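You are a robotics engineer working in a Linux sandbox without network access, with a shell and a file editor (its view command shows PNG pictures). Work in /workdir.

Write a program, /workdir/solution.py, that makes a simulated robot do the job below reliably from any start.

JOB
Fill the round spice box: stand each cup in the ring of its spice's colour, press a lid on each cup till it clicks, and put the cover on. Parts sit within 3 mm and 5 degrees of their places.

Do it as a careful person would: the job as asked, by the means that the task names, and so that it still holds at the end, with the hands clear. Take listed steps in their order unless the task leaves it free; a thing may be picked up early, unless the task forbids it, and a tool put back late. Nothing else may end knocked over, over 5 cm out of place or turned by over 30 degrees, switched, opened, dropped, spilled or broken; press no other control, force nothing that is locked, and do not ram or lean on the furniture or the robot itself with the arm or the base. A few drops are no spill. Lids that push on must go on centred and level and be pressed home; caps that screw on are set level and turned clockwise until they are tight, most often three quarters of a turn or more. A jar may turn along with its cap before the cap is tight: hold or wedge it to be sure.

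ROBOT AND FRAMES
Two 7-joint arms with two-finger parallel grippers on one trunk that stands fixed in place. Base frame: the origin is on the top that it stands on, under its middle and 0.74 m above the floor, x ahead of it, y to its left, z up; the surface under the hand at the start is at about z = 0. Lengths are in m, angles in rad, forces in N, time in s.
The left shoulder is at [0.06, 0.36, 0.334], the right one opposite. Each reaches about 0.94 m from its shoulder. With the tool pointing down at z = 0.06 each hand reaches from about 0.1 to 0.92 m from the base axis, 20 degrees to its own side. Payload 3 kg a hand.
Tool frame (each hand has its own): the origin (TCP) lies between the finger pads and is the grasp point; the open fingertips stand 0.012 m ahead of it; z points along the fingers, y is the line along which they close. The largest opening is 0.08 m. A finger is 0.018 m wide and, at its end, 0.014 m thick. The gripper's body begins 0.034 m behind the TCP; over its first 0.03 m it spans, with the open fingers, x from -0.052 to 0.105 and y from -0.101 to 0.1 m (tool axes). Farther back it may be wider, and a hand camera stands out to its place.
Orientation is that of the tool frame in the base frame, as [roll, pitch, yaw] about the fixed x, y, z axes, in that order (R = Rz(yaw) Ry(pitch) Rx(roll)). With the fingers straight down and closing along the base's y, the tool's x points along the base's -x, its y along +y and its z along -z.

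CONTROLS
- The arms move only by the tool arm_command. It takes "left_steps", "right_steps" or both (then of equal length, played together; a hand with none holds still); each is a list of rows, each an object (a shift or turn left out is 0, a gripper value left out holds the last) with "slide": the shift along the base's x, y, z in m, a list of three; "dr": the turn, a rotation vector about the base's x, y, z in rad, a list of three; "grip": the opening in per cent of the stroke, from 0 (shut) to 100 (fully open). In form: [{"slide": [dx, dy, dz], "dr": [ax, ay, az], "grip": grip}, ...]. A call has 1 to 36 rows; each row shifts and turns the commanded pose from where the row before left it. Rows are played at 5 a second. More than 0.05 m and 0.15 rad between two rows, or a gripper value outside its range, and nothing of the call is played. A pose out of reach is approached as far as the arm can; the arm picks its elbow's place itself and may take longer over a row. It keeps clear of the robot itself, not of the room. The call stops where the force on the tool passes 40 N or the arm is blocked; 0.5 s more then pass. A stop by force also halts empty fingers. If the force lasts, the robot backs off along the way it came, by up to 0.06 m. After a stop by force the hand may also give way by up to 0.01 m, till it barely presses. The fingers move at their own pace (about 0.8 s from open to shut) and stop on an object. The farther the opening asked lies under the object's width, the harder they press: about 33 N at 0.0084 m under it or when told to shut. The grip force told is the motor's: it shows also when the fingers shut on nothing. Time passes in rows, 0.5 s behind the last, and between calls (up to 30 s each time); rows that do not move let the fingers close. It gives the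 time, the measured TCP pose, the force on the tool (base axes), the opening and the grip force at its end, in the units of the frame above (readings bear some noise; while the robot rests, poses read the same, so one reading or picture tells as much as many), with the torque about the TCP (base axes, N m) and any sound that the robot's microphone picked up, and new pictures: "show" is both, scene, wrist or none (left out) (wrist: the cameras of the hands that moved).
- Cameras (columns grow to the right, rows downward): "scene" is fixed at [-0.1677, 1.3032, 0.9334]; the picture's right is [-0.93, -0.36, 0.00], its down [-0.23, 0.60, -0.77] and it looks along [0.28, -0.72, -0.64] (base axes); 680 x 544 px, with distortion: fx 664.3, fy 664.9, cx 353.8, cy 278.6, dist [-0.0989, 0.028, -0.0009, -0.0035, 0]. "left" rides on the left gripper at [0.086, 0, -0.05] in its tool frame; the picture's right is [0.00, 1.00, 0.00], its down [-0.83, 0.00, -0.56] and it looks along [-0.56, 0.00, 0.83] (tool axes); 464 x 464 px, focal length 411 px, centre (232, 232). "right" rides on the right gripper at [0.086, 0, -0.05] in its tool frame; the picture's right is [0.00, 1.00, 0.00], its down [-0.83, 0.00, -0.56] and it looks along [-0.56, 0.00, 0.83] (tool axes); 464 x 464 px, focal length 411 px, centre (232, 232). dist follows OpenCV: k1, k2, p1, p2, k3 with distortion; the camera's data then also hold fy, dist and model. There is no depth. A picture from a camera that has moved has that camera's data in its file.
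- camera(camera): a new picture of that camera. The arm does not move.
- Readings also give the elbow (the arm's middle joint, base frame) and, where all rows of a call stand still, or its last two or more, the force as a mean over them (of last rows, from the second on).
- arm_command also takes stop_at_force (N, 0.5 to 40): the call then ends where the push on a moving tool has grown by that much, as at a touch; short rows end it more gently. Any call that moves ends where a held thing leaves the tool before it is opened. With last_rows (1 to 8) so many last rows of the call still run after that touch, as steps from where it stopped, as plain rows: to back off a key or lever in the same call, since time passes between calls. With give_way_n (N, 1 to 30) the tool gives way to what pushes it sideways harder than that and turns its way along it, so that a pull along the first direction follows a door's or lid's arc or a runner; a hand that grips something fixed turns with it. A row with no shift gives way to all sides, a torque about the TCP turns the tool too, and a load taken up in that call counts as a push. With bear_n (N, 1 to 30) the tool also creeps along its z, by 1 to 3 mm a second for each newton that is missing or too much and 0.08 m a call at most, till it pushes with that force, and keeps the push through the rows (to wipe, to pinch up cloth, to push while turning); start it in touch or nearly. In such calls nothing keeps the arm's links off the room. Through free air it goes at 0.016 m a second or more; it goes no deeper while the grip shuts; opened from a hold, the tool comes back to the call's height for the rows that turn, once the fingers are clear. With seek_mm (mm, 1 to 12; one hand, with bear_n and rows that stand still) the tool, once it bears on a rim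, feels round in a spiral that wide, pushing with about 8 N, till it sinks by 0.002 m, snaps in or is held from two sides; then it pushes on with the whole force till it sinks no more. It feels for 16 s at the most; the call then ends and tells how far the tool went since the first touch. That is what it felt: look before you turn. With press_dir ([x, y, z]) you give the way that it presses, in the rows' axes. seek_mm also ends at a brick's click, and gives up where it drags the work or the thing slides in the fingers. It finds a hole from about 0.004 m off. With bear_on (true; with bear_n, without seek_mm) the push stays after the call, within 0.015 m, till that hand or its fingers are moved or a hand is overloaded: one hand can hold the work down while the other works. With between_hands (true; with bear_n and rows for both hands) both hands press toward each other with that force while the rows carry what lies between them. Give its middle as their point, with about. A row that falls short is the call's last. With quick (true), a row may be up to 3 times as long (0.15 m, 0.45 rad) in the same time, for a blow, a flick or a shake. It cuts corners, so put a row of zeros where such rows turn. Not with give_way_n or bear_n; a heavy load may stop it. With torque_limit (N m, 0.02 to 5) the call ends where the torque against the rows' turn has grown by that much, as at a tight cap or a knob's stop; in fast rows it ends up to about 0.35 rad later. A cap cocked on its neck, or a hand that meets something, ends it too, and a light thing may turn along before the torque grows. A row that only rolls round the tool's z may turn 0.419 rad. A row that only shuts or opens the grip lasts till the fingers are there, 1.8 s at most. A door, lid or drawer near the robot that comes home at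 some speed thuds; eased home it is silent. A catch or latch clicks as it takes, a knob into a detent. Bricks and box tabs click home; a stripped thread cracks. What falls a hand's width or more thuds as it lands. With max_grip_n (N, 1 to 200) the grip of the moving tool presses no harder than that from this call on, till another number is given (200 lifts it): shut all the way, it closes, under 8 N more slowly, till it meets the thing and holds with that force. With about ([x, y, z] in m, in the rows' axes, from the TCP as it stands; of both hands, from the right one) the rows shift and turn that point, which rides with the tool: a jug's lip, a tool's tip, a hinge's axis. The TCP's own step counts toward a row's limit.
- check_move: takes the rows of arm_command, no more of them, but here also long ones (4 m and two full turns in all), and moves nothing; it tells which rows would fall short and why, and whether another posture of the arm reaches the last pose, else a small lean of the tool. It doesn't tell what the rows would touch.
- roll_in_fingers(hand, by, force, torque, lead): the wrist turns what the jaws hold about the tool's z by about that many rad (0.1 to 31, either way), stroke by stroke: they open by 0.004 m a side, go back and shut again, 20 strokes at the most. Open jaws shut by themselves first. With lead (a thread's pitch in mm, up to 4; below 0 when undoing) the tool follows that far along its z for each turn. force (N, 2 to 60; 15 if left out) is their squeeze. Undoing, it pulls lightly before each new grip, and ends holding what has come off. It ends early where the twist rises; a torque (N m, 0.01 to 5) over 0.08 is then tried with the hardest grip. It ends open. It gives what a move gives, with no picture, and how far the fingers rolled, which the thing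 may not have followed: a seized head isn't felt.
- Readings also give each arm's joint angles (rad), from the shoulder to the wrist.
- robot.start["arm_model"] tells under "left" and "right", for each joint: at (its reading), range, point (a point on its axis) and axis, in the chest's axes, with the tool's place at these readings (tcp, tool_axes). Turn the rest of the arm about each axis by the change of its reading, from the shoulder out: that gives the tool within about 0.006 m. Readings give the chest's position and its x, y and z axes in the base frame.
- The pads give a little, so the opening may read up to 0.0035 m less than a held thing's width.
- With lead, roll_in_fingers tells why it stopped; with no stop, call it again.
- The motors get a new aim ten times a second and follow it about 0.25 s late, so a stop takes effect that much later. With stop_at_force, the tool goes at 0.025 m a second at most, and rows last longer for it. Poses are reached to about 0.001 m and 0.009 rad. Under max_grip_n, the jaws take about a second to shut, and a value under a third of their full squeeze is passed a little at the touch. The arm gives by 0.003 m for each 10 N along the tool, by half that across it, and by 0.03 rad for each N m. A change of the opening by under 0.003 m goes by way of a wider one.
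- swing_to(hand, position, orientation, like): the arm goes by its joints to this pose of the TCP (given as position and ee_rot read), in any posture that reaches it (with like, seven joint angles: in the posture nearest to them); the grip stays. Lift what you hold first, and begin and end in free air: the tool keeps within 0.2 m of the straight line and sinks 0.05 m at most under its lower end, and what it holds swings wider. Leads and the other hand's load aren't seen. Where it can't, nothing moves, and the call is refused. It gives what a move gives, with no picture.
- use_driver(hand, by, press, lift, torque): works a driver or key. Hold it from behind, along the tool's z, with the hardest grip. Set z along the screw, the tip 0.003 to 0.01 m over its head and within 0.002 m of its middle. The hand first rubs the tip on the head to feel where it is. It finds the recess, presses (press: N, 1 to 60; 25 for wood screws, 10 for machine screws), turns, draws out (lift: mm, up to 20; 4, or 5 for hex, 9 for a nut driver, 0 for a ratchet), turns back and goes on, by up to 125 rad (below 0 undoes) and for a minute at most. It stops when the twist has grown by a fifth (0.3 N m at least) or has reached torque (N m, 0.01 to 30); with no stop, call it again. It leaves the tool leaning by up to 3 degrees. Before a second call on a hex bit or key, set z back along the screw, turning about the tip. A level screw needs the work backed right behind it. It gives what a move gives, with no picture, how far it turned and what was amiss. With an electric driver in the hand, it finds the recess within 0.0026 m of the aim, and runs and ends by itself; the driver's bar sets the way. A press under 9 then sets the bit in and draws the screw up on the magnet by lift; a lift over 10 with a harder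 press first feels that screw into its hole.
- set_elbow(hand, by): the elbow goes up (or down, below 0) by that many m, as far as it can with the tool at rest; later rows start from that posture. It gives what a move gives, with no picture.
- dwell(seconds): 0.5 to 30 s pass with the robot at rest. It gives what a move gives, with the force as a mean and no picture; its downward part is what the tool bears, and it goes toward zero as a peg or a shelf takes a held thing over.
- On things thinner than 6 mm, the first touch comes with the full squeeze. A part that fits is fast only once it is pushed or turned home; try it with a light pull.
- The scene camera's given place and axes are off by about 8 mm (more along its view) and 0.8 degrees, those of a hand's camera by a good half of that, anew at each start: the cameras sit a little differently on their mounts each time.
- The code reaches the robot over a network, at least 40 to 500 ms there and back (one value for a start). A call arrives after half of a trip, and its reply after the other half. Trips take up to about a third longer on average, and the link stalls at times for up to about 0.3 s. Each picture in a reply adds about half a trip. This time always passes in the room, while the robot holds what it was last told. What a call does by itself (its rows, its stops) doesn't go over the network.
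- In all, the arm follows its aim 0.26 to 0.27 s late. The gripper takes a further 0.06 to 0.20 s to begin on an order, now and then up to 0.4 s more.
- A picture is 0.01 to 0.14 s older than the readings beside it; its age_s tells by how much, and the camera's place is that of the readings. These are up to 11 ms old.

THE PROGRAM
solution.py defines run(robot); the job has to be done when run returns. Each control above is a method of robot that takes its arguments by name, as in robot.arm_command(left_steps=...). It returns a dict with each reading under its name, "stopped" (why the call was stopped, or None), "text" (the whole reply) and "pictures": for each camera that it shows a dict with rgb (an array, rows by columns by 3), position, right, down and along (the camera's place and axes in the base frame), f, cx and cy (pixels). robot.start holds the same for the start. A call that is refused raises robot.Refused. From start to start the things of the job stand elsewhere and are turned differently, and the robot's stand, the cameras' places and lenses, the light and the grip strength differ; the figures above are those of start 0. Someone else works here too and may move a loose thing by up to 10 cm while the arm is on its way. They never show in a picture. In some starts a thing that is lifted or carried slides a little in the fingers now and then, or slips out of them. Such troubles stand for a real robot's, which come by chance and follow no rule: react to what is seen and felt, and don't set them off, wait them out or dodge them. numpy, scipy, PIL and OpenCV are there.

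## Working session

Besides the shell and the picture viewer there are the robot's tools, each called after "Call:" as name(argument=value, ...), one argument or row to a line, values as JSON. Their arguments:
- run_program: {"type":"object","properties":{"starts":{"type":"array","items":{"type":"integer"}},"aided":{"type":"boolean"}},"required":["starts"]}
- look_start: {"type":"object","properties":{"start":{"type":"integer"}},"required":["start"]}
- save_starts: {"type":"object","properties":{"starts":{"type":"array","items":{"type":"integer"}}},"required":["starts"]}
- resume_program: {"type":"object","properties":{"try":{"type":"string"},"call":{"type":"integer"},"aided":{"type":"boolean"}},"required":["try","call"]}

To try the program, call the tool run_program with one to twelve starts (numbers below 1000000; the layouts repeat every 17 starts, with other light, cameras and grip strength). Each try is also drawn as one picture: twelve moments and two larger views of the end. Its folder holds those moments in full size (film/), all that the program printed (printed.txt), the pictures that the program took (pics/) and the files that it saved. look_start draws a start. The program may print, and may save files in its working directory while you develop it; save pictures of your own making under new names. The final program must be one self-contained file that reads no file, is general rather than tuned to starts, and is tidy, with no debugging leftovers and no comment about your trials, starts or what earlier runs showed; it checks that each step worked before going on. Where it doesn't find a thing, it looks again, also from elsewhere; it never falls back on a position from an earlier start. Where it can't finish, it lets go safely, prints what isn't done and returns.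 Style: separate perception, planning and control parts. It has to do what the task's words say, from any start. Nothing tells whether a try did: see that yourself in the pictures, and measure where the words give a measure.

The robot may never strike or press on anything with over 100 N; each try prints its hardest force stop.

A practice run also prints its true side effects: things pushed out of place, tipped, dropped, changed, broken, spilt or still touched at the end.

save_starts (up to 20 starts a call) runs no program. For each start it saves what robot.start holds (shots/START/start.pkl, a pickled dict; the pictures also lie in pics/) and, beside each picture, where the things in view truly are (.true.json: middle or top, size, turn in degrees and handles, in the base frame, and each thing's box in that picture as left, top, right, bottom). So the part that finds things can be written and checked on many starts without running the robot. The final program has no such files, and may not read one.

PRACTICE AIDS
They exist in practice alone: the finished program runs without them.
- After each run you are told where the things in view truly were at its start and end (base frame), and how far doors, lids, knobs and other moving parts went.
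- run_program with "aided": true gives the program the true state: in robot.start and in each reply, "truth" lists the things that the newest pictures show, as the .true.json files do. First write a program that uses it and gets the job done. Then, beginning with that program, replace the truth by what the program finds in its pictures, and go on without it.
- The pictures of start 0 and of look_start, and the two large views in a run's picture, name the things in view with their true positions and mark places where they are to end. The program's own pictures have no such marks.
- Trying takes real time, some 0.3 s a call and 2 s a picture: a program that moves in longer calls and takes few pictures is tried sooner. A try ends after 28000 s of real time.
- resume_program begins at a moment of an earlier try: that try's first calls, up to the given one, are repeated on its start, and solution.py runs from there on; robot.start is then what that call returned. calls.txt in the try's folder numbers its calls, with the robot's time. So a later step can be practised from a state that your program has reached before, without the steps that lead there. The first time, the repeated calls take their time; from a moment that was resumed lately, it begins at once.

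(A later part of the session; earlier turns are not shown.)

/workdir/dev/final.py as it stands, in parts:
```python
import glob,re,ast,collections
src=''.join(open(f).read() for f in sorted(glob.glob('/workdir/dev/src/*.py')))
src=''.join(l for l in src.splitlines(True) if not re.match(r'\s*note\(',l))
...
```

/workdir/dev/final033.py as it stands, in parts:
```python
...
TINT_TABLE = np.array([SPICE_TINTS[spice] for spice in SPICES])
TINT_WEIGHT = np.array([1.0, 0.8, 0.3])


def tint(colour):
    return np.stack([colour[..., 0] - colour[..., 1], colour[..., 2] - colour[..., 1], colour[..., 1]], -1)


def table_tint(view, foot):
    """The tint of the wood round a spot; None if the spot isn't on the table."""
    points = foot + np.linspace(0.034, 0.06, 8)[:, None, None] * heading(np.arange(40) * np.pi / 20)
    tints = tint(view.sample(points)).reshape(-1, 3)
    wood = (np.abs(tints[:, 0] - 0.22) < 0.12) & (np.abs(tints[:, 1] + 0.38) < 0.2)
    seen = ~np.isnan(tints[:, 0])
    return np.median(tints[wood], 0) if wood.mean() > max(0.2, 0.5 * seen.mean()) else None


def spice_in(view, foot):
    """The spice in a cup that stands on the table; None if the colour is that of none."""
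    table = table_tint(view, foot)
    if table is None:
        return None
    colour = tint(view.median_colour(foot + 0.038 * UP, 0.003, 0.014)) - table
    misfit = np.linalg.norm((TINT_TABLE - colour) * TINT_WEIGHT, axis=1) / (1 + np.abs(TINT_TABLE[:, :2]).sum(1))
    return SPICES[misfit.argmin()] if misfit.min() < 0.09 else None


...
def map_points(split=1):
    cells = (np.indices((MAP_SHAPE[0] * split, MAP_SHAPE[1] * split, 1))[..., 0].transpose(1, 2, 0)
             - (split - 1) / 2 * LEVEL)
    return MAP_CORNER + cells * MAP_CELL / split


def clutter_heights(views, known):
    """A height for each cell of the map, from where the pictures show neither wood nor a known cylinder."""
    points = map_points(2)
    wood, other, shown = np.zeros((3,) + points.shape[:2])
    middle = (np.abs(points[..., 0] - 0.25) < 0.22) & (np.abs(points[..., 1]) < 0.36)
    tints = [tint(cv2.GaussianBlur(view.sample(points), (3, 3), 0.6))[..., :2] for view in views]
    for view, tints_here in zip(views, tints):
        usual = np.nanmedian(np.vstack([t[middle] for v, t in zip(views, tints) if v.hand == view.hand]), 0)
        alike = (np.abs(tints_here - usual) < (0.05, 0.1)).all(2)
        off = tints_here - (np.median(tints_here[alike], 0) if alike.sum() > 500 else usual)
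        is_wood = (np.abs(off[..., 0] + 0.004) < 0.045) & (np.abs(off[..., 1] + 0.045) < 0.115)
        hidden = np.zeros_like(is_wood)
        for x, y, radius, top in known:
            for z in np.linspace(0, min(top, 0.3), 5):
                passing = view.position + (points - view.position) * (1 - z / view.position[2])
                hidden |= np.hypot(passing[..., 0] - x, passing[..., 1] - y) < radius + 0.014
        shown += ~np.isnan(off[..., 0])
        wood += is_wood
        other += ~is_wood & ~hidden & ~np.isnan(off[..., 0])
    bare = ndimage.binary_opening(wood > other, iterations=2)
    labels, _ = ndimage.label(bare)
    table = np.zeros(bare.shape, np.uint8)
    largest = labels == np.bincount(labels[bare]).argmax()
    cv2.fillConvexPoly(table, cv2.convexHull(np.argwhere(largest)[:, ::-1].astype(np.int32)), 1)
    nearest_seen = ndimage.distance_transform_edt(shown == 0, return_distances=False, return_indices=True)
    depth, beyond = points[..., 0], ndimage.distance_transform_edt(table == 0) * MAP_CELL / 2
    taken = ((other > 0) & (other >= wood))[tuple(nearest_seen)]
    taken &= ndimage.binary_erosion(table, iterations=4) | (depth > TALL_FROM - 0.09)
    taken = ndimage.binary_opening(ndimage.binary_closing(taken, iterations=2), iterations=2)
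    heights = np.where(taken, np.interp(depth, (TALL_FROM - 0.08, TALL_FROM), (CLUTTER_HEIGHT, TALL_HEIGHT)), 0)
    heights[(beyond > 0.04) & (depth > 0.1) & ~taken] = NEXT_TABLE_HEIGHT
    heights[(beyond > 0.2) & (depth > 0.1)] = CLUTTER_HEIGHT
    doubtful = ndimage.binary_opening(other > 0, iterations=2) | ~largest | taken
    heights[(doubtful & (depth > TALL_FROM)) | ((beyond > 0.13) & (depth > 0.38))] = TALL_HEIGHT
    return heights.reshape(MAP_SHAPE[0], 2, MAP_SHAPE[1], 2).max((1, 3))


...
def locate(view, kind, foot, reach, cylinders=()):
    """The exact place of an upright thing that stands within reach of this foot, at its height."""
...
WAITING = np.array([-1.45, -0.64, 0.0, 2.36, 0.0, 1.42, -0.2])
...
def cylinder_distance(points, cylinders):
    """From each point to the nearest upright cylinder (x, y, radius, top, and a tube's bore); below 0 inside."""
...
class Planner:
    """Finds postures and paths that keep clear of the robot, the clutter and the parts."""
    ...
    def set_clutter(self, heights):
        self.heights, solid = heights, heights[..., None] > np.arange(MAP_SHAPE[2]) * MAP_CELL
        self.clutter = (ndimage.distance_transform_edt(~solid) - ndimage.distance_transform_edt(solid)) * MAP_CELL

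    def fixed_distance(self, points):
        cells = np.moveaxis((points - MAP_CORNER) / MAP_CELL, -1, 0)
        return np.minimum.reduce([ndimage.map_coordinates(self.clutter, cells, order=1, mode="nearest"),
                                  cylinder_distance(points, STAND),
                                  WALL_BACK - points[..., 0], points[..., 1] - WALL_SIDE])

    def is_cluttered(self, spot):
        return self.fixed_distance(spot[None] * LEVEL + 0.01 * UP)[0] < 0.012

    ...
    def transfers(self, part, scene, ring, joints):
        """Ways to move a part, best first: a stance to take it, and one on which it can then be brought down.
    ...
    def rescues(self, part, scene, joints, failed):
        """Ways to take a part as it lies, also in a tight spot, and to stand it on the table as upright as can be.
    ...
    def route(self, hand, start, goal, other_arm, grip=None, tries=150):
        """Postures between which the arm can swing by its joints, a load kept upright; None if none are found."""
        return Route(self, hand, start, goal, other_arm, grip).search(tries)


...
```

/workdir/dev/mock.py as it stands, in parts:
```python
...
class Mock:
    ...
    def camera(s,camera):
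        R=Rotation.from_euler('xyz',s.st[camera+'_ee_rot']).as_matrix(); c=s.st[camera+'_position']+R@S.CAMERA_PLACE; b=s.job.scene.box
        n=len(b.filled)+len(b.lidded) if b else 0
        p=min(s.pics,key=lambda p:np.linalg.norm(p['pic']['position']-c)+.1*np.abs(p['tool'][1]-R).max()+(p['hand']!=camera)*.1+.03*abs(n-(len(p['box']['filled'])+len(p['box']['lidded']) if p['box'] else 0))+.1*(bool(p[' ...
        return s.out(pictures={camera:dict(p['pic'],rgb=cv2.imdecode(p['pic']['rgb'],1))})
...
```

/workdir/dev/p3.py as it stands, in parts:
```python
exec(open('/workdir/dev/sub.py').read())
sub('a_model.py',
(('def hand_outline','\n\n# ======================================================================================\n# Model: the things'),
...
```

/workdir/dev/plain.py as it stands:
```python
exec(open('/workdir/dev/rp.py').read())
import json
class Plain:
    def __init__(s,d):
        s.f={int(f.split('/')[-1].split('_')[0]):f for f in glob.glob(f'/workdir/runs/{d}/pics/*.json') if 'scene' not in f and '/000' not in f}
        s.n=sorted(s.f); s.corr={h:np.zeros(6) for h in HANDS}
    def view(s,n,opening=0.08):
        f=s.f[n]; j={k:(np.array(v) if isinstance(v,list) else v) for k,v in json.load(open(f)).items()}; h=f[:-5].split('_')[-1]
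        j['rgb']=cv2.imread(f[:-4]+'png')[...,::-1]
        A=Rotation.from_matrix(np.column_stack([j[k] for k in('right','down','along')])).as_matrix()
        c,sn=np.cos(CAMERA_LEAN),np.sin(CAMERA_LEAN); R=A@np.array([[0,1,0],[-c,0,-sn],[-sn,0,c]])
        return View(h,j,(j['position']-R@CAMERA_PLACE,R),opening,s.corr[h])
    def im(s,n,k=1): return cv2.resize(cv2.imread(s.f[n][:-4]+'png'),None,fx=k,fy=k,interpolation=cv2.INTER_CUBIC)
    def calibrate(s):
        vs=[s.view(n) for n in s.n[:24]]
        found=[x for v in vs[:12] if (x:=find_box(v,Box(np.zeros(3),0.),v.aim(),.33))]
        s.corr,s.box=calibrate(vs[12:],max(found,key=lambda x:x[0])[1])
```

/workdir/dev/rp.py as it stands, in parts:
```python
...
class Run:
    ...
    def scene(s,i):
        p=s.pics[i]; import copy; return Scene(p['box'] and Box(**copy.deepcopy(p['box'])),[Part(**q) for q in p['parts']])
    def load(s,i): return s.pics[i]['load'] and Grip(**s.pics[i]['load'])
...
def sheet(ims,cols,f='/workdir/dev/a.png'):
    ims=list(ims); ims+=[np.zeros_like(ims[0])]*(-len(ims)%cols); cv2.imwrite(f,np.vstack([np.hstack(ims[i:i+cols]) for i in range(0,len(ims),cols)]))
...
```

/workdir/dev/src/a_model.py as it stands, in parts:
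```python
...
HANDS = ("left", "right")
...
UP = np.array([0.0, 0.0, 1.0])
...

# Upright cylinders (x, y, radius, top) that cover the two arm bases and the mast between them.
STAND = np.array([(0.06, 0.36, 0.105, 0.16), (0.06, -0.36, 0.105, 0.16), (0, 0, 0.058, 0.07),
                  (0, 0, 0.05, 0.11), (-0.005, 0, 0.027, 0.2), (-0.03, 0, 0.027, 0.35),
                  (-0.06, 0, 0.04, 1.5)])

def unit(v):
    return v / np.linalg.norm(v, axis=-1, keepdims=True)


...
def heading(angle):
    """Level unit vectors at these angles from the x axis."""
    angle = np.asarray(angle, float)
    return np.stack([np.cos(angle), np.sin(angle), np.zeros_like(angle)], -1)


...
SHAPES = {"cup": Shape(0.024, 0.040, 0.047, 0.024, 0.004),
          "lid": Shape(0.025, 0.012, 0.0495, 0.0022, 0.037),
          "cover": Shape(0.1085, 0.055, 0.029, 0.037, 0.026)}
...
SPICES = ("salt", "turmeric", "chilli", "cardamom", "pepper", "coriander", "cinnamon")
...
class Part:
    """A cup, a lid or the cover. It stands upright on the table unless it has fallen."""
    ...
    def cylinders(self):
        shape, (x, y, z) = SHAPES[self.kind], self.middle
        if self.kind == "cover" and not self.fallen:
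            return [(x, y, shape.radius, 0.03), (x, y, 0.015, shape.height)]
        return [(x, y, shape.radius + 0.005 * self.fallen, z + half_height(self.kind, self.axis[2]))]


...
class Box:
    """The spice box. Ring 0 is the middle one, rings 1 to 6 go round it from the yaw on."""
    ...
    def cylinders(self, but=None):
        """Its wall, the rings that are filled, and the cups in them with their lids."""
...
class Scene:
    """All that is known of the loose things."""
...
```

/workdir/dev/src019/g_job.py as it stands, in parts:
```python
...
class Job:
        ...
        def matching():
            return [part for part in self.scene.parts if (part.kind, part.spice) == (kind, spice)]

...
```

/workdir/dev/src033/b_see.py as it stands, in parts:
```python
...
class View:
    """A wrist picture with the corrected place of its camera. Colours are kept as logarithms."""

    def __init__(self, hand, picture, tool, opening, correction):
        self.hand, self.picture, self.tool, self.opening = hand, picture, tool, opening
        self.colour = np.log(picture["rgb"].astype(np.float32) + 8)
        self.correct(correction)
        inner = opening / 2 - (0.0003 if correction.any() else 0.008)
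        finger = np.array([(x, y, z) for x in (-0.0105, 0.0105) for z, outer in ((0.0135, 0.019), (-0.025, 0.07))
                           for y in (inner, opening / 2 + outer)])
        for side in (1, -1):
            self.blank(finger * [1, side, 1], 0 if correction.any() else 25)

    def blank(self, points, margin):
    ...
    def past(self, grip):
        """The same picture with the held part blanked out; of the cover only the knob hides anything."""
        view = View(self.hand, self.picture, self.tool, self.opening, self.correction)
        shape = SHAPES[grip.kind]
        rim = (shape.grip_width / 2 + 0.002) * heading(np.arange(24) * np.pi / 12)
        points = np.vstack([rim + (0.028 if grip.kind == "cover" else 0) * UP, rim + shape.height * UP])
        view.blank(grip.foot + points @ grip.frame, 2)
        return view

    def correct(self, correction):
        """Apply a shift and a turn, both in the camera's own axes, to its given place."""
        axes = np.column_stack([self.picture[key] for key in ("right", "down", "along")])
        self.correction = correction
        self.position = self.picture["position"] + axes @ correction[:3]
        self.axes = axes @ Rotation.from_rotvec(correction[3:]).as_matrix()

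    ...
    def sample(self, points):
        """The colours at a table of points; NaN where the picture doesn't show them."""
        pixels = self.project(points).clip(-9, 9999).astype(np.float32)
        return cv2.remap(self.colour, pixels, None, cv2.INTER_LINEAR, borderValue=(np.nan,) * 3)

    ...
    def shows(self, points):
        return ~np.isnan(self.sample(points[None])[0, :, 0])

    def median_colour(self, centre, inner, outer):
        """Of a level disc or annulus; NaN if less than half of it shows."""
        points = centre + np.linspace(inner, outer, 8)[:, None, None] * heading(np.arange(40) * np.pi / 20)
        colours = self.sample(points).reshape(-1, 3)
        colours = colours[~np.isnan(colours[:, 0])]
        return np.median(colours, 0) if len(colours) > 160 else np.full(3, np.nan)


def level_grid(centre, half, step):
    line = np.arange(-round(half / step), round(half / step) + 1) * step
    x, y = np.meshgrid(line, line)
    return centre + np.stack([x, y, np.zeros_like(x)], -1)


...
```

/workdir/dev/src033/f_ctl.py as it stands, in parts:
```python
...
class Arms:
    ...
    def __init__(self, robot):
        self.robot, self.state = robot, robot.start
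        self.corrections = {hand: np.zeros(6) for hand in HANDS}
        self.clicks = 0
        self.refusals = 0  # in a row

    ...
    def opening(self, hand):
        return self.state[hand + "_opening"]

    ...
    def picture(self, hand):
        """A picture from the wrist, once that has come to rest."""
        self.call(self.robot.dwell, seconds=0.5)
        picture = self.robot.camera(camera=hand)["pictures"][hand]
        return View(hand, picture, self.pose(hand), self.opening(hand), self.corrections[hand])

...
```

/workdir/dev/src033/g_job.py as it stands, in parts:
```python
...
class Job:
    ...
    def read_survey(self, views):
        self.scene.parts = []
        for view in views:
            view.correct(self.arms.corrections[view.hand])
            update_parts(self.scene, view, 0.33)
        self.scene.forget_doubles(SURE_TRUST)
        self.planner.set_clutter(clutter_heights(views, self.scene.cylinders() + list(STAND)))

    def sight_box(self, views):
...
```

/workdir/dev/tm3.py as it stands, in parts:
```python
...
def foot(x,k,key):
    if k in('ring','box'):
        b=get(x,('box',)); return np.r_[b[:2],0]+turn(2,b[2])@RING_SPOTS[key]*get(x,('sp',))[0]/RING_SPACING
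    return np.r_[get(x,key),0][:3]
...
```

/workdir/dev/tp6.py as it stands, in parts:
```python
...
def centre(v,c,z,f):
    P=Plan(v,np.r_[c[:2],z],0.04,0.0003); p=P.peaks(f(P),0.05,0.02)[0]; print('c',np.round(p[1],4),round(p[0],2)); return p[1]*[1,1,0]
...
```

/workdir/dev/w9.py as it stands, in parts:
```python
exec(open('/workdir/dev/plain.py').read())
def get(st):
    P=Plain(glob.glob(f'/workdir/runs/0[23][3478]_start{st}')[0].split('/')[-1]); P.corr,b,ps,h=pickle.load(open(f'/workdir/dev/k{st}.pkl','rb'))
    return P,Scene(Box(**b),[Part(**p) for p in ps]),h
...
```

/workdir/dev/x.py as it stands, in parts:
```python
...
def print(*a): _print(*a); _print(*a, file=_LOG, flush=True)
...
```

View /workdir/dev/a.png

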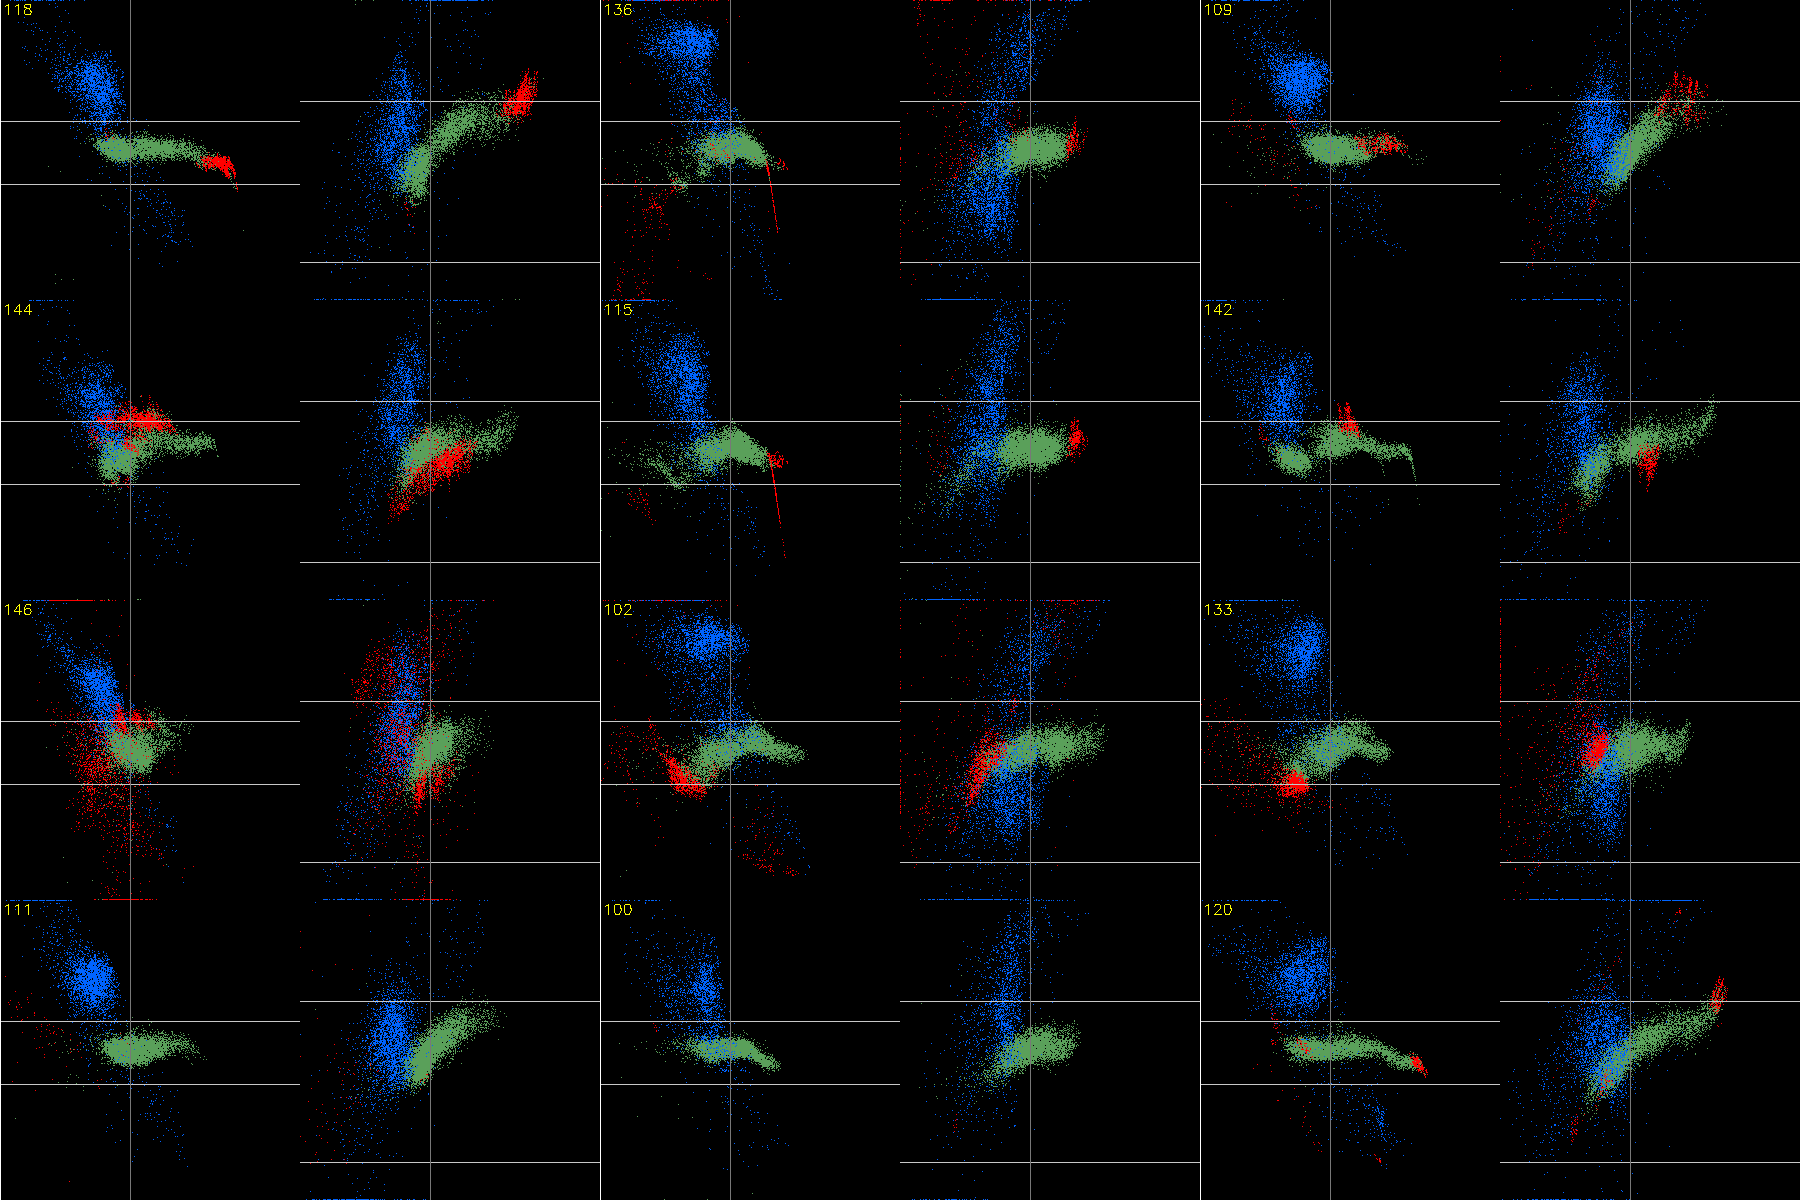

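```bash
cd /workdir && cat dev/sub.py && python3 - <<'E'
import sys; sys.path.insert(0,'dev')
from sub import sub
def sub(f,*pairs):
    p='/workdir/dev/'+f; s=open(p).read()
    for a,b in pairs:
        assert s.count(a)==1,(f,a,s.count(a)); s=s.replace(a,b)
    open(p,'w').write(s)
import glob
def where(t): return [f.split('dev/')[1] for f in glob.glob('/workdir/dev/src/*.py') if t in open(f).read()][0]
sub('src/b_see.py',
('''    """A wrist picture with the corrected place of its camera. Colours are kept as logarithms."""

    def __init__(self, hand, picture, tool, opening, correction):
        self.hand, self.picture, self.tool, self.opening = hand, picture, tool, opening
''','''    """A wrist picture, its camera's corrected place and the hue that the table's wood has in it.

    Colours are kept as logarithms.
    """

    def __init__(self, hand, picture, tool, opening, correction, wood):
        self.hand, self.picture, self.tool, self.opening, self.wood = hand, picture, tool, opening, wood
'''),
("self.opening, self.correction)","self.opening, self.correction, self.wood)"))
sub(where('def table_tint'),
('''TINT_WEIGHT = np.array([1.0, 0.8, 0.3])
''','''TINT_WEIGHT = np.array([1.0, 0.8, 0.3])
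OVEREXPOSED = np.log(250 + 8)
'''),
('''def table_tint(view, foot):''','''def wood_hue(views):
    """The red/green and blue/green that prevail in the middle of the table in these pictures."""
    points = level_grid(np.array([0.25, 0.0, 0.0]), 0.4, 0.005)[:, 35:-35]
    hues = np.vstack([tint(view.sample(points))[..., :2].reshape(-1, 2) for view in views])
    hue = np.nanmedian(hues, 0)
    for _ in range(3):
        hue = np.median(hues[(np.abs(hues - hue) < (0.05, 0.1)).all(1)], 0)
    return hue


def tint_as_wood(view, colour):
    """The same as tint, but overexposed red may stand for as much red as the wood has."""
    tints = tint(colour)
    tints[..., 0] = np.where(colour[..., 0] > OVEREXPOSED, np.maximum(tints[..., 0], view.wood[0]), tints[..., 0])
    return tints


def table_tint(view, foot):'''),
('''    tints = tint(view.sample(points)).reshape(-1, 3)
    wood = (np.abs(tints[:, 0] - 0.22) < 0.12) & (np.abs(tints[:, 1] + 0.38) < 0.2)
''','''    tints = tint_as_wood(view, view.sample(points)).reshape(-1, 3)
    wood = (np.abs(tints[:, :2] - view.wood) < (0.1, 0.19)).all(1)
'''),
('''def spice_in(view, foot):
    """The spice in a cup that stands on the table; None if the colour is that of none."""
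    table = table_tint(view, foot)
    if table is None:
        return None
    colour = tint(view.median_colour(foot + 0.038 * UP, 0.003, 0.014)) - table
    misfit = np.linalg.norm((TINT_TABLE - colour) * TINT_WEIGHT, axis=1) / (1 + np.abs(TINT_TABLE[:, :2]).sum(1))
    return SPICES[misfit.argmin()] if misfit.min() < 0.09 else None
''','''def spice_misfits(view, foot):
    """How far the colour in a cup on the table is from what each spice would have there."""
    table = table_tint(view, foot)
    if table is None:
        return np.full(len(SPICES), np.inf)
    red, blue, green = (table + TINT_TABLE).T
    expected = tint(np.minimum(np.c_[red + green, green, blue + green], OVEREXPOSED))
    off = expected - tint(view.median_colour(foot + 0.038 * UP, 0.003, 0.014))
    return np.linalg.norm(off * TINT_WEIGHT, axis=1) / (1 + np.abs(TINT_TABLE[:, :2]).sum(1))


def spice_in(view, foot, tolerance=0.09):
    """The spice in a cup that stands on the table; None if the colour is that of none."""
    misfits = spice_misfits(view, foot)
    return SPICES[misfits.argmin()] if misfits.min() < tolerance else None
'''))
sub(where('def clutter_heights'),
('''def clutter_heights(views, known):
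    """A height for each cell of the map, from where the pictures show neither wood nor a known cylinder."""
    points = map_points(2)
    wood, other, shown = np.zeros((3,) + points.shape[:2])
    middle = (np.abs(points[..., 0] - 0.25) < 0.22) & (np.abs(points[..., 1]) < 0.36)
    tints = [tint(cv2.GaussianBlur(view.sample(points), (3, 3), 0.6))[..., :2] for view in views]
    for view, tints_here in zip(views, tints):
        usual = np.nanmedian(np.vstack([t[middle] for v, t in zip(views, tints) if v.hand == view.hand]), 0)
        alike = (np.abs(tints_here - usual) < (0.05, 0.1)).all(2)
        off = tints_here - (np.median(tints_here[alike], 0) if alike.sum() > 500 else usual)
        is_wood = (np.abs(off[..., 0] + 0.004) < 0.045) & (np.abs(off[..., 1] + 0.045) < 0.115)
        hidden = np.zeros_like(is_wood)
''','''def unlike_wood(view, points):
    """How far the colour at each point is from the wood's: up to 1 for wood, whose hue varies where it is lit more."""
    tints = tint_as_wood(view, cv2.GaussianBlur(view.sample(points), (3, 3), 0.6))
    alike = (np.abs(tints[..., :2] - view.wood) < (0.05, 0.1)).all(2)
    usual = np.median(tints[alike], 0) if alike.sum() > 500 else np.r_[view.wood, OVEREXPOSED]
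    red, blue, brightness = np.moveaxis(tints - usual, -1, 0)
    red, blue = red - red.clip(0, 0.1 * brightness.clip(0, 0.3)), blue - blue.clip(0, 0.08 * brightness.clip(0, 1))
    return np.maximum(np.abs(red + 0.004) / 0.045, np.abs(blue + 0.045) / 0.115)


def clutter_heights(views, known):
    """A height for each cell of the map, from where the pictures show neither wood nor a known cylinder."""
    points = map_points(2)
    wood, other, plainly_other, shown = np.zeros((4,) + points.shape[:2])
    for view in views:
        unlike, hidden = unlike_wood(view, points), np.zeros(shown.shape, bool)
'''),
('''        shown += ~np.isnan(off[..., 0])
        wood += is_wood
        other += ~is_wood & ~hidden & ~np.isnan(off[..., 0])
''','''        shown += ~np.isnan(unlike)
        wood += unlike < 1
        other += (unlike > 1) & ~hidden
        plainly_other += (unlike > 2) & ~hidden
'''),
('''    taken = ndimage.binary_opening(ndimage.binary_closing(taken, iterations=2), iterations=2)
''','''    taken = ndimage.binary_opening(ndimage.binary_closing(taken, iterations=2), iterations=2)
    taken = ndimage.binary_propagation(taken & (plainly_other > wood), mask=taken)  # the rest is light and shade
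'''))
sub('src/f_ctl.py',
('''        self.clicks = 0
        self.refusals''','''        self.wood_hues = {hand: np.full(2, np.nan) for hand in HANDS}
        self.clicks = 0
        self.refusals'''),
("self.opening(hand), self.corrections[hand])","self.opening(hand), self.corrections[hand], self.wood_hues[hand])"))
sub('src/g_job.py',
('''        self.scene.parts = []
        for view in views:
            view.correct(self.arms.corrections[view.hand])
''','''        self.scene.parts = []
        for hand in {view.hand for view in views}:
            self.arms.wood_hues[hand] = wood_hue([view for view in views if view.hand == hand])
        for view in views:
            view.correct(self.arms.corrections[view.hand])
            view.wood = self.arms.wood_hues[view.hand]
'''))
sub('plain.py',("opening,s.corr[h])","opening,s.corr[h],s.wood[h])"),
("s.corr={h:np.zeros(6) for h in HANDS}\n","s.corr={h:np.zeros(6) for h in HANDS}; s.wood={h:None for h in HANDS}; vs=[s.view(n) for n in s.n[:12]]; s.wood={h:wood_hue([v for v in vs if v.hand==h]) for h in HANDS}\n"),
("j['rgb']=cv2.imread(f[:-4]+'png')[...,::-1]","j['rgb']=Plain.fx(cv2.imread(f[:-4]+'png')[...,::-1])"),
("class Plain:\n","class Plain:\n    fx=staticmethod(lambda x:x)\n"))
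E
cat > dev/w10.py <<'E'
__name__='x'; exec(open('/workdir/dev/w9.py').read())
ims=[]; M=[]
if len(sys.argv)>1:
    G=np.array(eval(sys.argv[1])); Plain.fx=staticmethod(lambda x:np.uint8((x*G).clip(0,255)))
print(type(LAY),type(LAY[0]),list(LAY[0])[:2])
for l in range(17):
  for st in range(100+l,151,17):
    if st<148:
        P,sc,h=get(st); vs=[P.view(n) for n in P.n[:12]]
        if st==146: sc=get(129)[1]
        h=clutter_heights(vs,sc.cylinders()+list(STAND))
        m=cv2.applyColorMap(np.uint8(h/0.28*255)[::-1,::-1][15:-15],cv2.COLORMAP_VIRIDIS); m=cv2.resize(m,None,fx=1.3,fy=1.3); cv2.putText(m,str(st),(2,12),0,.45,(0,0,255))
        for k,s in enumerate(SPICES):
            p=sc.matching('cup',s)[0]
            for v in vs:
                if v.shows(p.foot+0.04*UP+0.02*heading(np.arange(6))).all():
                    f=locate(v,'cup',p.foot,0.006); x=spice_misfits(v,f.foot); M.append((st,k,x[k],np.delete(x,k).min()))
    ims.append(m if st<148 else m*0)
sheet(ims,6); M=np.array(M)
for k,s in enumerate(SPICES):
    m=M[M[:,1]==k]; f=np.isfinite(m[:,2]); print(s,len(m),(~f).sum(),np.percentile(m[f,2],[50,90,99,100]),'best per run worst',max(np.nanmin(m[m[:,0]==st,2]) for st in set(m[:,0])).round(3),'other',np.percentile(m[f,3],[0,1,10]),'wrong',(m[f,3]<m[f,2]).sum())
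E
time python3 dev/w10.py
```

```text
def sub(p,*pairs):
    p='/workdir/dev/src/'+p; s=open(p).read()
    for a,b in pairs:
        if isinstance(a,tuple):
            i=s.index(a[0]); j=s.index(a[1],i) if a[1] else len(s); s=s[:i]+b+s[j:]
        else:
            assert a in s,(p,a); s=s.replace(a,b)
    open(p,'w').write(s)
<class 'dict'> <class 'list'> [{'name': 'round spice box', 'centre': [0.335, 0.34, 0.018], 'size': [0.215, 0.215, 0.035], 'yaw': -90.0, 'tilt': 0, 'foot_top_z': [0.0, 0.035]}, {'name': 'salt cup', 'centre': [0.402, -0.059, 0.02], 'size': [0.048, 0.048, 0.04], 'yaw': -122.0, 'tilt': 0, 'foot_top_z': [0.0, 0.04]}]
salt 169 0 [0.011 0.023 0.035 0.038] best per run worst 0.034 other [0.272 0.278 0.297] wrong 0
turmeric 168 0 [0.015 0.028 0.04  0.045] best per run worst 0.038 other [0.322 0.36  0.376] wrong 0
chilli 151 0 [0.009 0.017 0.03  0.036] best per run worst 0.033 other [0.415 0.416 0.421] wrong 0
cardamom 181 0 [0.013 0.025 0.036 0.041] best per run worst 0.032 other [0.27  0.298 0.312] wrong 0
pepper 153 0 [0.016 0.033 0.053 0.061] best per run worst 0.047 other [0.265 0.272 0.289] wrong 0
coriander 179 0 [0.021 0.047 0.068 0.073] best per run worst 0.065 other [0.202 0.204 0.212] wrong 0
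cinnamon 170 0 [0.012 0.022 0.034 0.042] best per run worst 0.025 other [0.272 0.277 0.279] wrong 0
real	1m39.787s
user	1m39.512s
sys	0m0.604s
```

View /workdir/dev/a.png

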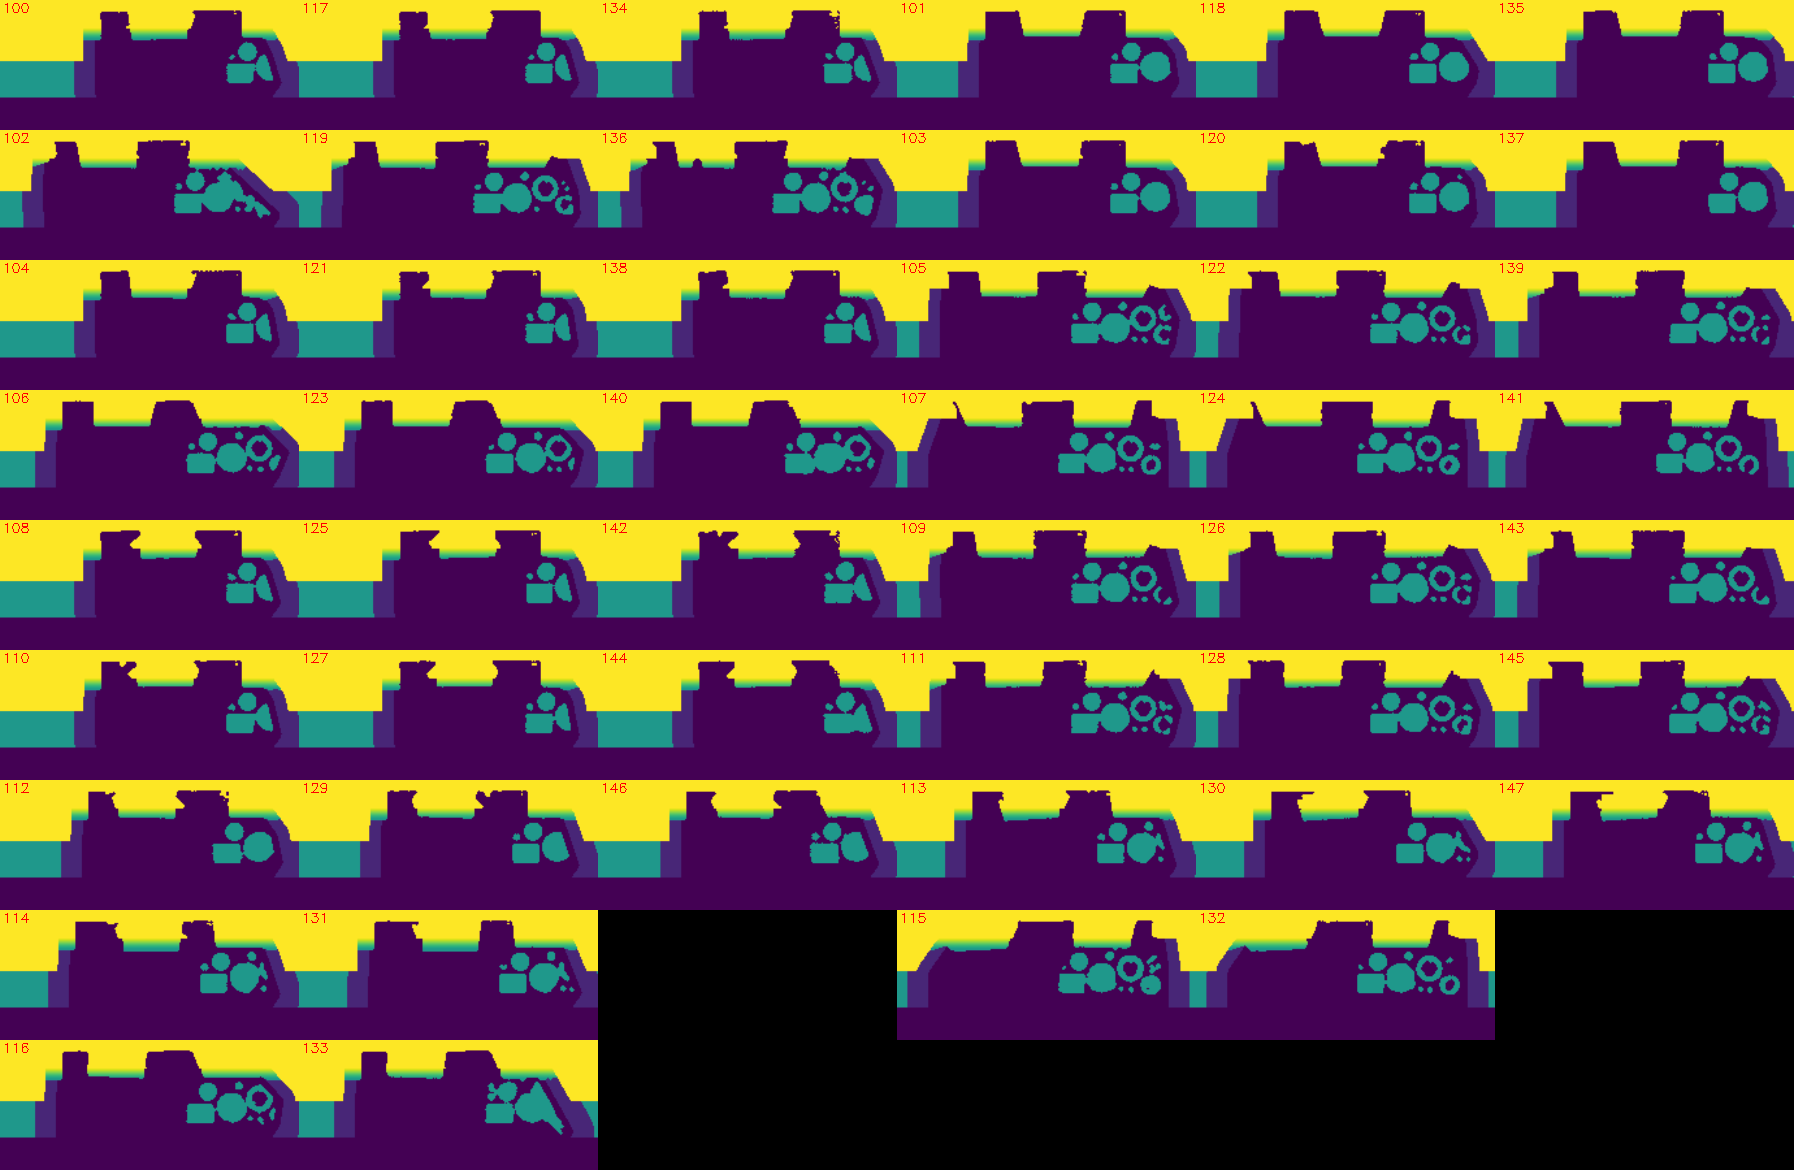

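```bash
cd /workdir && export OMP_NUM_THREADS=1 OPENBLAS_NUM_THREADS=1; python3 - <<'E'
import sys; sys.path.insert(0,'dev')
from sub import sub
sub('a_model.py',(('# Upright cylinders (x, y, radius, top) that cover the two arm','def unit'),'''# Upright cylinders (x, y, radius, top) that cover the two arm bases, which taper upwards, and the mast between them.
ARM_BASE = ((0.035, 0.103, 0.03), (0.04, 0.093, 0.06), (0.045, 0.084, 0.095), (0.05, 0.074, 0.16), (-0.02, 0.085, 0.13))
STAND = np.array([(x, y, radius, top) for x, radius, top in ARM_BASE for y in (0.36, -0.36)]
                 + [(0, 0, 0.058, 0.07), (0, 0, 0.05, 0.11), (-0.005, 0, 0.027, 0.2), (-0.03, 0, 0.027, 0.35),
                    (-0.06, 0, 0.04, 1.5)])


'''))
E
cat > dev/w11.py <<'E'
__name__='x'; exec(open('/workdir/dev/w9.py').read())
bp=ndimage.binary_propagation
def spy(seed,mask):
    L=sys._getframe(1).f_locals; lab,n=ndimage.label(mask); pts=L['points']; out=[]
    for i in range(1,n+1):
        m=lab==i; c=pts[m].mean(0)
        if m.sum()<1200 and c[0]<0.6 and c[1]>sc.box.centre[1]-0.72: out.append((c[0].round(2).item(),(c[1]-sc.box.centre[1]).round(2).item(),int(m.sum()),int((m&(L['plainly_other']>0)).sum()),int((m&seed).sum())))
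    print(st,out,flush=True); return bp(seed,mask=mask)
ndimage.binary_propagation=spy
for st in (131,141,114,121,147,144,142,118,136,109,115,120,134,140,126,113,129,130,124,107,101):
    P,sc,h=get(st); vs=[P.view(n) for n in P.n[:12]]; clutter_heights(vs,sc.cylinders()+list(STAND))
E
cat > dev/w12.py <<'E'
__name__='x'; exec(open('/workdir/dev/w9.py').read())
P,sc,h=get(124); pl=Planner(); h[:,:]=np.where(h>0.2,h,0); pl.set_clutter(h)
sc.box=replace(sc.box,centre=np.array([0.335,0.3,0]),filled=frozenset(range(7)))
for kind in ('lid','cup'):
  for ang in (0,35,65,90,115,-35,-65,-90,-115):
    base=np.interp(abs(ang),(0,35,65,90,115),(0.072,0.074,0.086,0.096,0.096)); r=[]
    for gap in (0.005,0.015):
        p=Part(kind,np.array([0.06,0.36,0])+(base+gap+0.025)*heading(np.radians(ang)),trust=9); sc.parts=[p]; t=time.time()
        s=replace(sc,box=replace(sc.box,filled=sc.box.filled-({1} if kind=='cup' else set())))
        x=next(pl.transfers(p,s,1,{h:WAITING for h in HANDS}),None)
        r.append(x and (x[0].grip.hand[0],x[0].grip.lean,round(float(x[0].cost),1),x[1].on_box,round(time.time()-t)))
        if x: break
    print(kind,ang,r,flush=True)
E
python3 dev/w11.py > /tmp/a.txt & timeout 200 python3 dev/w12.py; wait; cat /tmp/a.txt
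```

```text
lid 0 [None, None]
lid 35 [('l', 0.86, 2.1, False, 2)]
lid 65 [('l', 0.75, 1.4, False, 2)]
lid 90 [('l', 0.75, 1.3, False, 2)]
lid 115 [('l', 0.86, 2.0, False, 2)]
lid -35 [('r', -0.45, 0.8, True, 2)]
lid -65 [('r', -0.3, 0.8, True, 2)]
lid -90 [('r', -0.3, 0.7, True, 2)]
lid -115 [('r', -0.55, 1.9, False, 2)]
cup 0 [('l', 0.86, 1.9, False, 2)]
cup 35 [('l', 0.86, 1.4, False, 2)]
cup 65 [('l', 0.86, 0.8, False, 2)]
cup 90 [('l', 0.86, 0.7, False, 2)]
cup 115 [('l', 0.86, 0.9, False, 2)]
cup -35 [('r', -0.45, 0.8, False, 2)]
cup -65 [('r', -0.3, 0.9, True, 2)]
cup -90 [('r', -0.3, 0.7, True, 2)]
cup -115 [('r', -0.55, 1.6, False, 2)]
131 [(0.28, -0.6, 1148, 1085, 1027), (0.45, -0.66, 578, 544, 524), (0.41, -0.53, 52, 7, 2)]
141 [(0.45, -0.64, 567, 523, 506), (0.41, -0.51, 27, 7, 0)]
114 [(0.28, -0.6, 1166, 1120, 1064), (0.45, -0.66, 574, 534, 509), (0.41, -0.53, 88, 16, 6)]
121 [(0.45, -0.65, 574, 530, 519), (0.41, -0.52, 76, 21, 19)]
147 [(0.28, -0.57, 1162, 1110, 1053), (0.45, -0.63, 569, 524, 504), (0.41, -0.51, 72, 22, 5)]
144 [(0.07, -0.18, 52, 0, 0), (0.45, -0.65, 619, 561, 556), (0.41, -0.52, 69, 12, 9)]
142 [(0.45, -0.64, 593, 543, 527), (0.41, -0.52, 81, 32, 26)]
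118 [(0.28, -0.58, 1163, 1021, 948), (0.45, -0.64, 567, 517, 499), (0.41, -0.52, 85, 32, 6)]
136 [(0.45, -0.64, 563, 514, 495), (0.4, -0.53, 21, 0, 0)]
109 [(0.45, -0.65, 567, 535, 504), (0.41, -0.53, 47, 24, 1)]
115 [(0.45, -0.66, 566, 523, 505), (0.4, -0.54, 18, 6, 3)]
120 [(0.28, -0.56, 1163, 1094, 1031), (0.45, -0.62, 569, 514, 495), (0.41, -0.49, 89, 34, 19)]
134 [(0.09, -0.19, 37, 0, 0), (0.45, -0.66, 584, 545, 536), (0.41, -0.53, 67, 14, 4)]
140 [(0.01, -0.15, 18, 0, 0), (0.41, -0.52, 72, 17, 4)]
126 [(0.45, -0.65, 565, 536, 511), (0.41, -0.53, 52, 15, 1)]
113 [(0.28, -0.57, 1183, 1113, 1023), (0.45, -0.63, 573, 532, 516), (0.41, -0.51, 78, 5, 1)]
129 [(0.28, -0.59, 1177, 1143, 1064), (0.45, -0.65, 583, 520, 510), (0.41, -0.52, 73, 10, 2)]
130 [(0.28, -0.58, 1178, 1128, 1055), (0.45, -0.63, 569, 515, 500), (0.4, -0.51, 45, 3, 0)]
124 [(0.45, -0.64, 551, 523, 493), (0.41, -0.52, 52, 25, 2)]
107 [(0.45, -0.65, 570, 530, 512)]
101 [(0.45, -0.64, 582, 536, 521), (0.41, -0.52, 62, 17, 10)]
```

```bash
cd /workdir && export OMP_NUM_THREADS=1 OPENBLAS_NUM_THREADS=1; python3 - <<'E'
import sys,glob; sys.path.insert(0,'dev')
from sub import sub
def where(t): return [f.split('src/')[1] for f in glob.glob('/workdir/dev/src/*.py') if t in open(f).read()][0]
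sub(where('def unlike_wood'),
('''    return np.maximum(np.abs(red + 0.004) / 0.045, np.abs(blue + 0.045) / 0.115)
''','''    darker = cv2.medianBlur(np.uint8(40 * np.nan_to_num(tints[..., 2])), 17) / 40 - tints[..., 2]  # than round about
    return np.maximum.reduce([np.abs(red + 0.004) / 0.045, np.abs(blue + 0.045) / 0.115, darker / 0.36])
'''),
("taken & (plainly_other > wood)","taken & (plainly_other > 0)"))
E
cat > dev/w13.py <<'E'
__name__='x'; exec(open('/workdir/dev/w9.py').read())
rng=np.random.default_rng(int(sys.argv[1])); t0=time.time(); n=0; fails=[]
for st in rng.permutation(np.arange(119,136)):
    _,b,ps,h=pickle.load(open(f'/workdir/dev/k{st}.pkl','rb')); pl=Planner(); pl.set_clutter(h); box=Box(**b)
    parts=[p for p in (Part(**p) for p in ps) if p.trust>0.75 and not pl.is_cluttered(p.foot)]
    k=0; tot=0
    while k<int(sys.argv[2]):
        p=parts[rng.integers(len(parts))]; q=replace(p,foot=p.foot+rng.uniform(0.04,0.1)*heading(rng.uniform(0,7))); R=SHAPES[p.kind].radius
        sc=Scene(box,[o for o in parts if o is not p and list(SHAPES).index(o.kind)>list(SHAPES).index(p.kind)])
        g1=cylinder_distance(q.foot[None],sc.cylinders())[0]-R; g2=pl.fixed_distance(q.foot[None]+0.01*UP)[0]-R
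        if g1<0.005 or g2<0.003 or q.foot[0]<-0.02 or q.foot[1]>box.centre[1]+0.475-R: continue
        tot+=1
        if g1>0.03 and g2>0.07: continue
        k+=1; sc.parts.append(q); ring=0 if p.kind=='cover' else box.spices.index(p.spice) if p.spice else int(rng.integers(7)); A=frozenset(range(7))
        sc.box=replace(box,filled=A-({ring} if p.kind=='cup' else set()),lidded={'cup':frozenset(),'lid':A-{ring},'cover':A}[p.kind])
        J={h:WAITING for h in HANDS}
        x=next((x for x in chain(pl.transfers(q,sc,ring,J),pl.rescues(q,sc,J,[])) if pl.route(x[0].grip.hand,WAITING,x[0].high,WAITING)),None)
        if not x: print('FAIL',st,p.kind,q.foot,'box',box.centre[:2],'gaps %.3f %.3f'%(g1,g2),flush=True); fails.append((st,vars(sc.box),[vars(o) for o in sc.parts],ring)); pickle.dump(fails,open(f'/workdir/dev/fails{sys.argv[1]}.pkl','wb'))
    n+=tot; print(st,n,round(time.time()-t0),flush=True)
E
nohup python3 dev/w13.py 1 8 > /tmp/mc1.txt 2>&1 &
python3 dev/w11.py; cat /tmp/mc1.txt
```

```text
131 [(0.41, -0.53, 99, 78, 78)]
141 [(0.45, -0.64, 572, 523, 523), (0.41, -0.52, 74, 70, 70)]
114 [(0.45, -0.66, 575, 535, 535), (0.41, -0.53, 111, 87, 87)]
121 []
147 [(0.45, -0.63, 582, 524, 524), (0.41, -0.5, 99, 80, 80)]
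144 [(0.07, -0.18, 52, 0, 0), (0.41, -0.53, 123, 82, 82)]
142 [(0.45, -0.64, 602, 547, 547), (0.41, -0.52, 97, 81, 81)]
118 [(0.45, -0.64, 575, 523, 523)]
136 [(0.45, -0.64, 571, 515, 515), (0.41, -0.52, 95, 72, 72)]
109 [(0.45, -0.65, 571, 537, 537), (0.41, -0.53, 57, 55, 55)]
115 [(0.45, -0.66, 577, 523, 523), (0.41, -0.53, 74, 67, 67)]
120 [(0.45, -0.62, 574, 517, 517), (0.41, -0.49, 97, 82, 82)]
134 [(0.09, -0.19, 37, 0, 0), (0.45, -0.66, 590, 549, 549), (0.41, -0.53, 90, 76, 76)]
140 [(0.01, -0.15, 18, 0, 0), (0.41, -0.52, 86, 68, 68)]
126 [(0.45, -0.65, 569, 538, 538), (0.41, -0.53, 71, 65, 65)]
113 [(0.45, -0.63, 578, 533, 533), (0.41, -0.5, 97, 74, 74)]
129 [(0.45, -0.65, 587, 520, 520), (0.41, -0.52, 106, 85, 85)]
130 [(0.41, -0.5, 107, 87, 87)]
124 [(0.45, -0.64, 553, 523, 523), (0.41, -0.51, 62, 61, 61)]
107 [(0.45, -0.64, 574, 530, 530), (0.41, -0.51, 63, 61, 61)]
101 [(0.41, -0.51, 116, 91, 91)]
120 19 17
FAIL 129 lid [ 0.52  -0.004  0.   ] box [0.335 0.04 ] gaps 0.057 0.015
129 30 35
```

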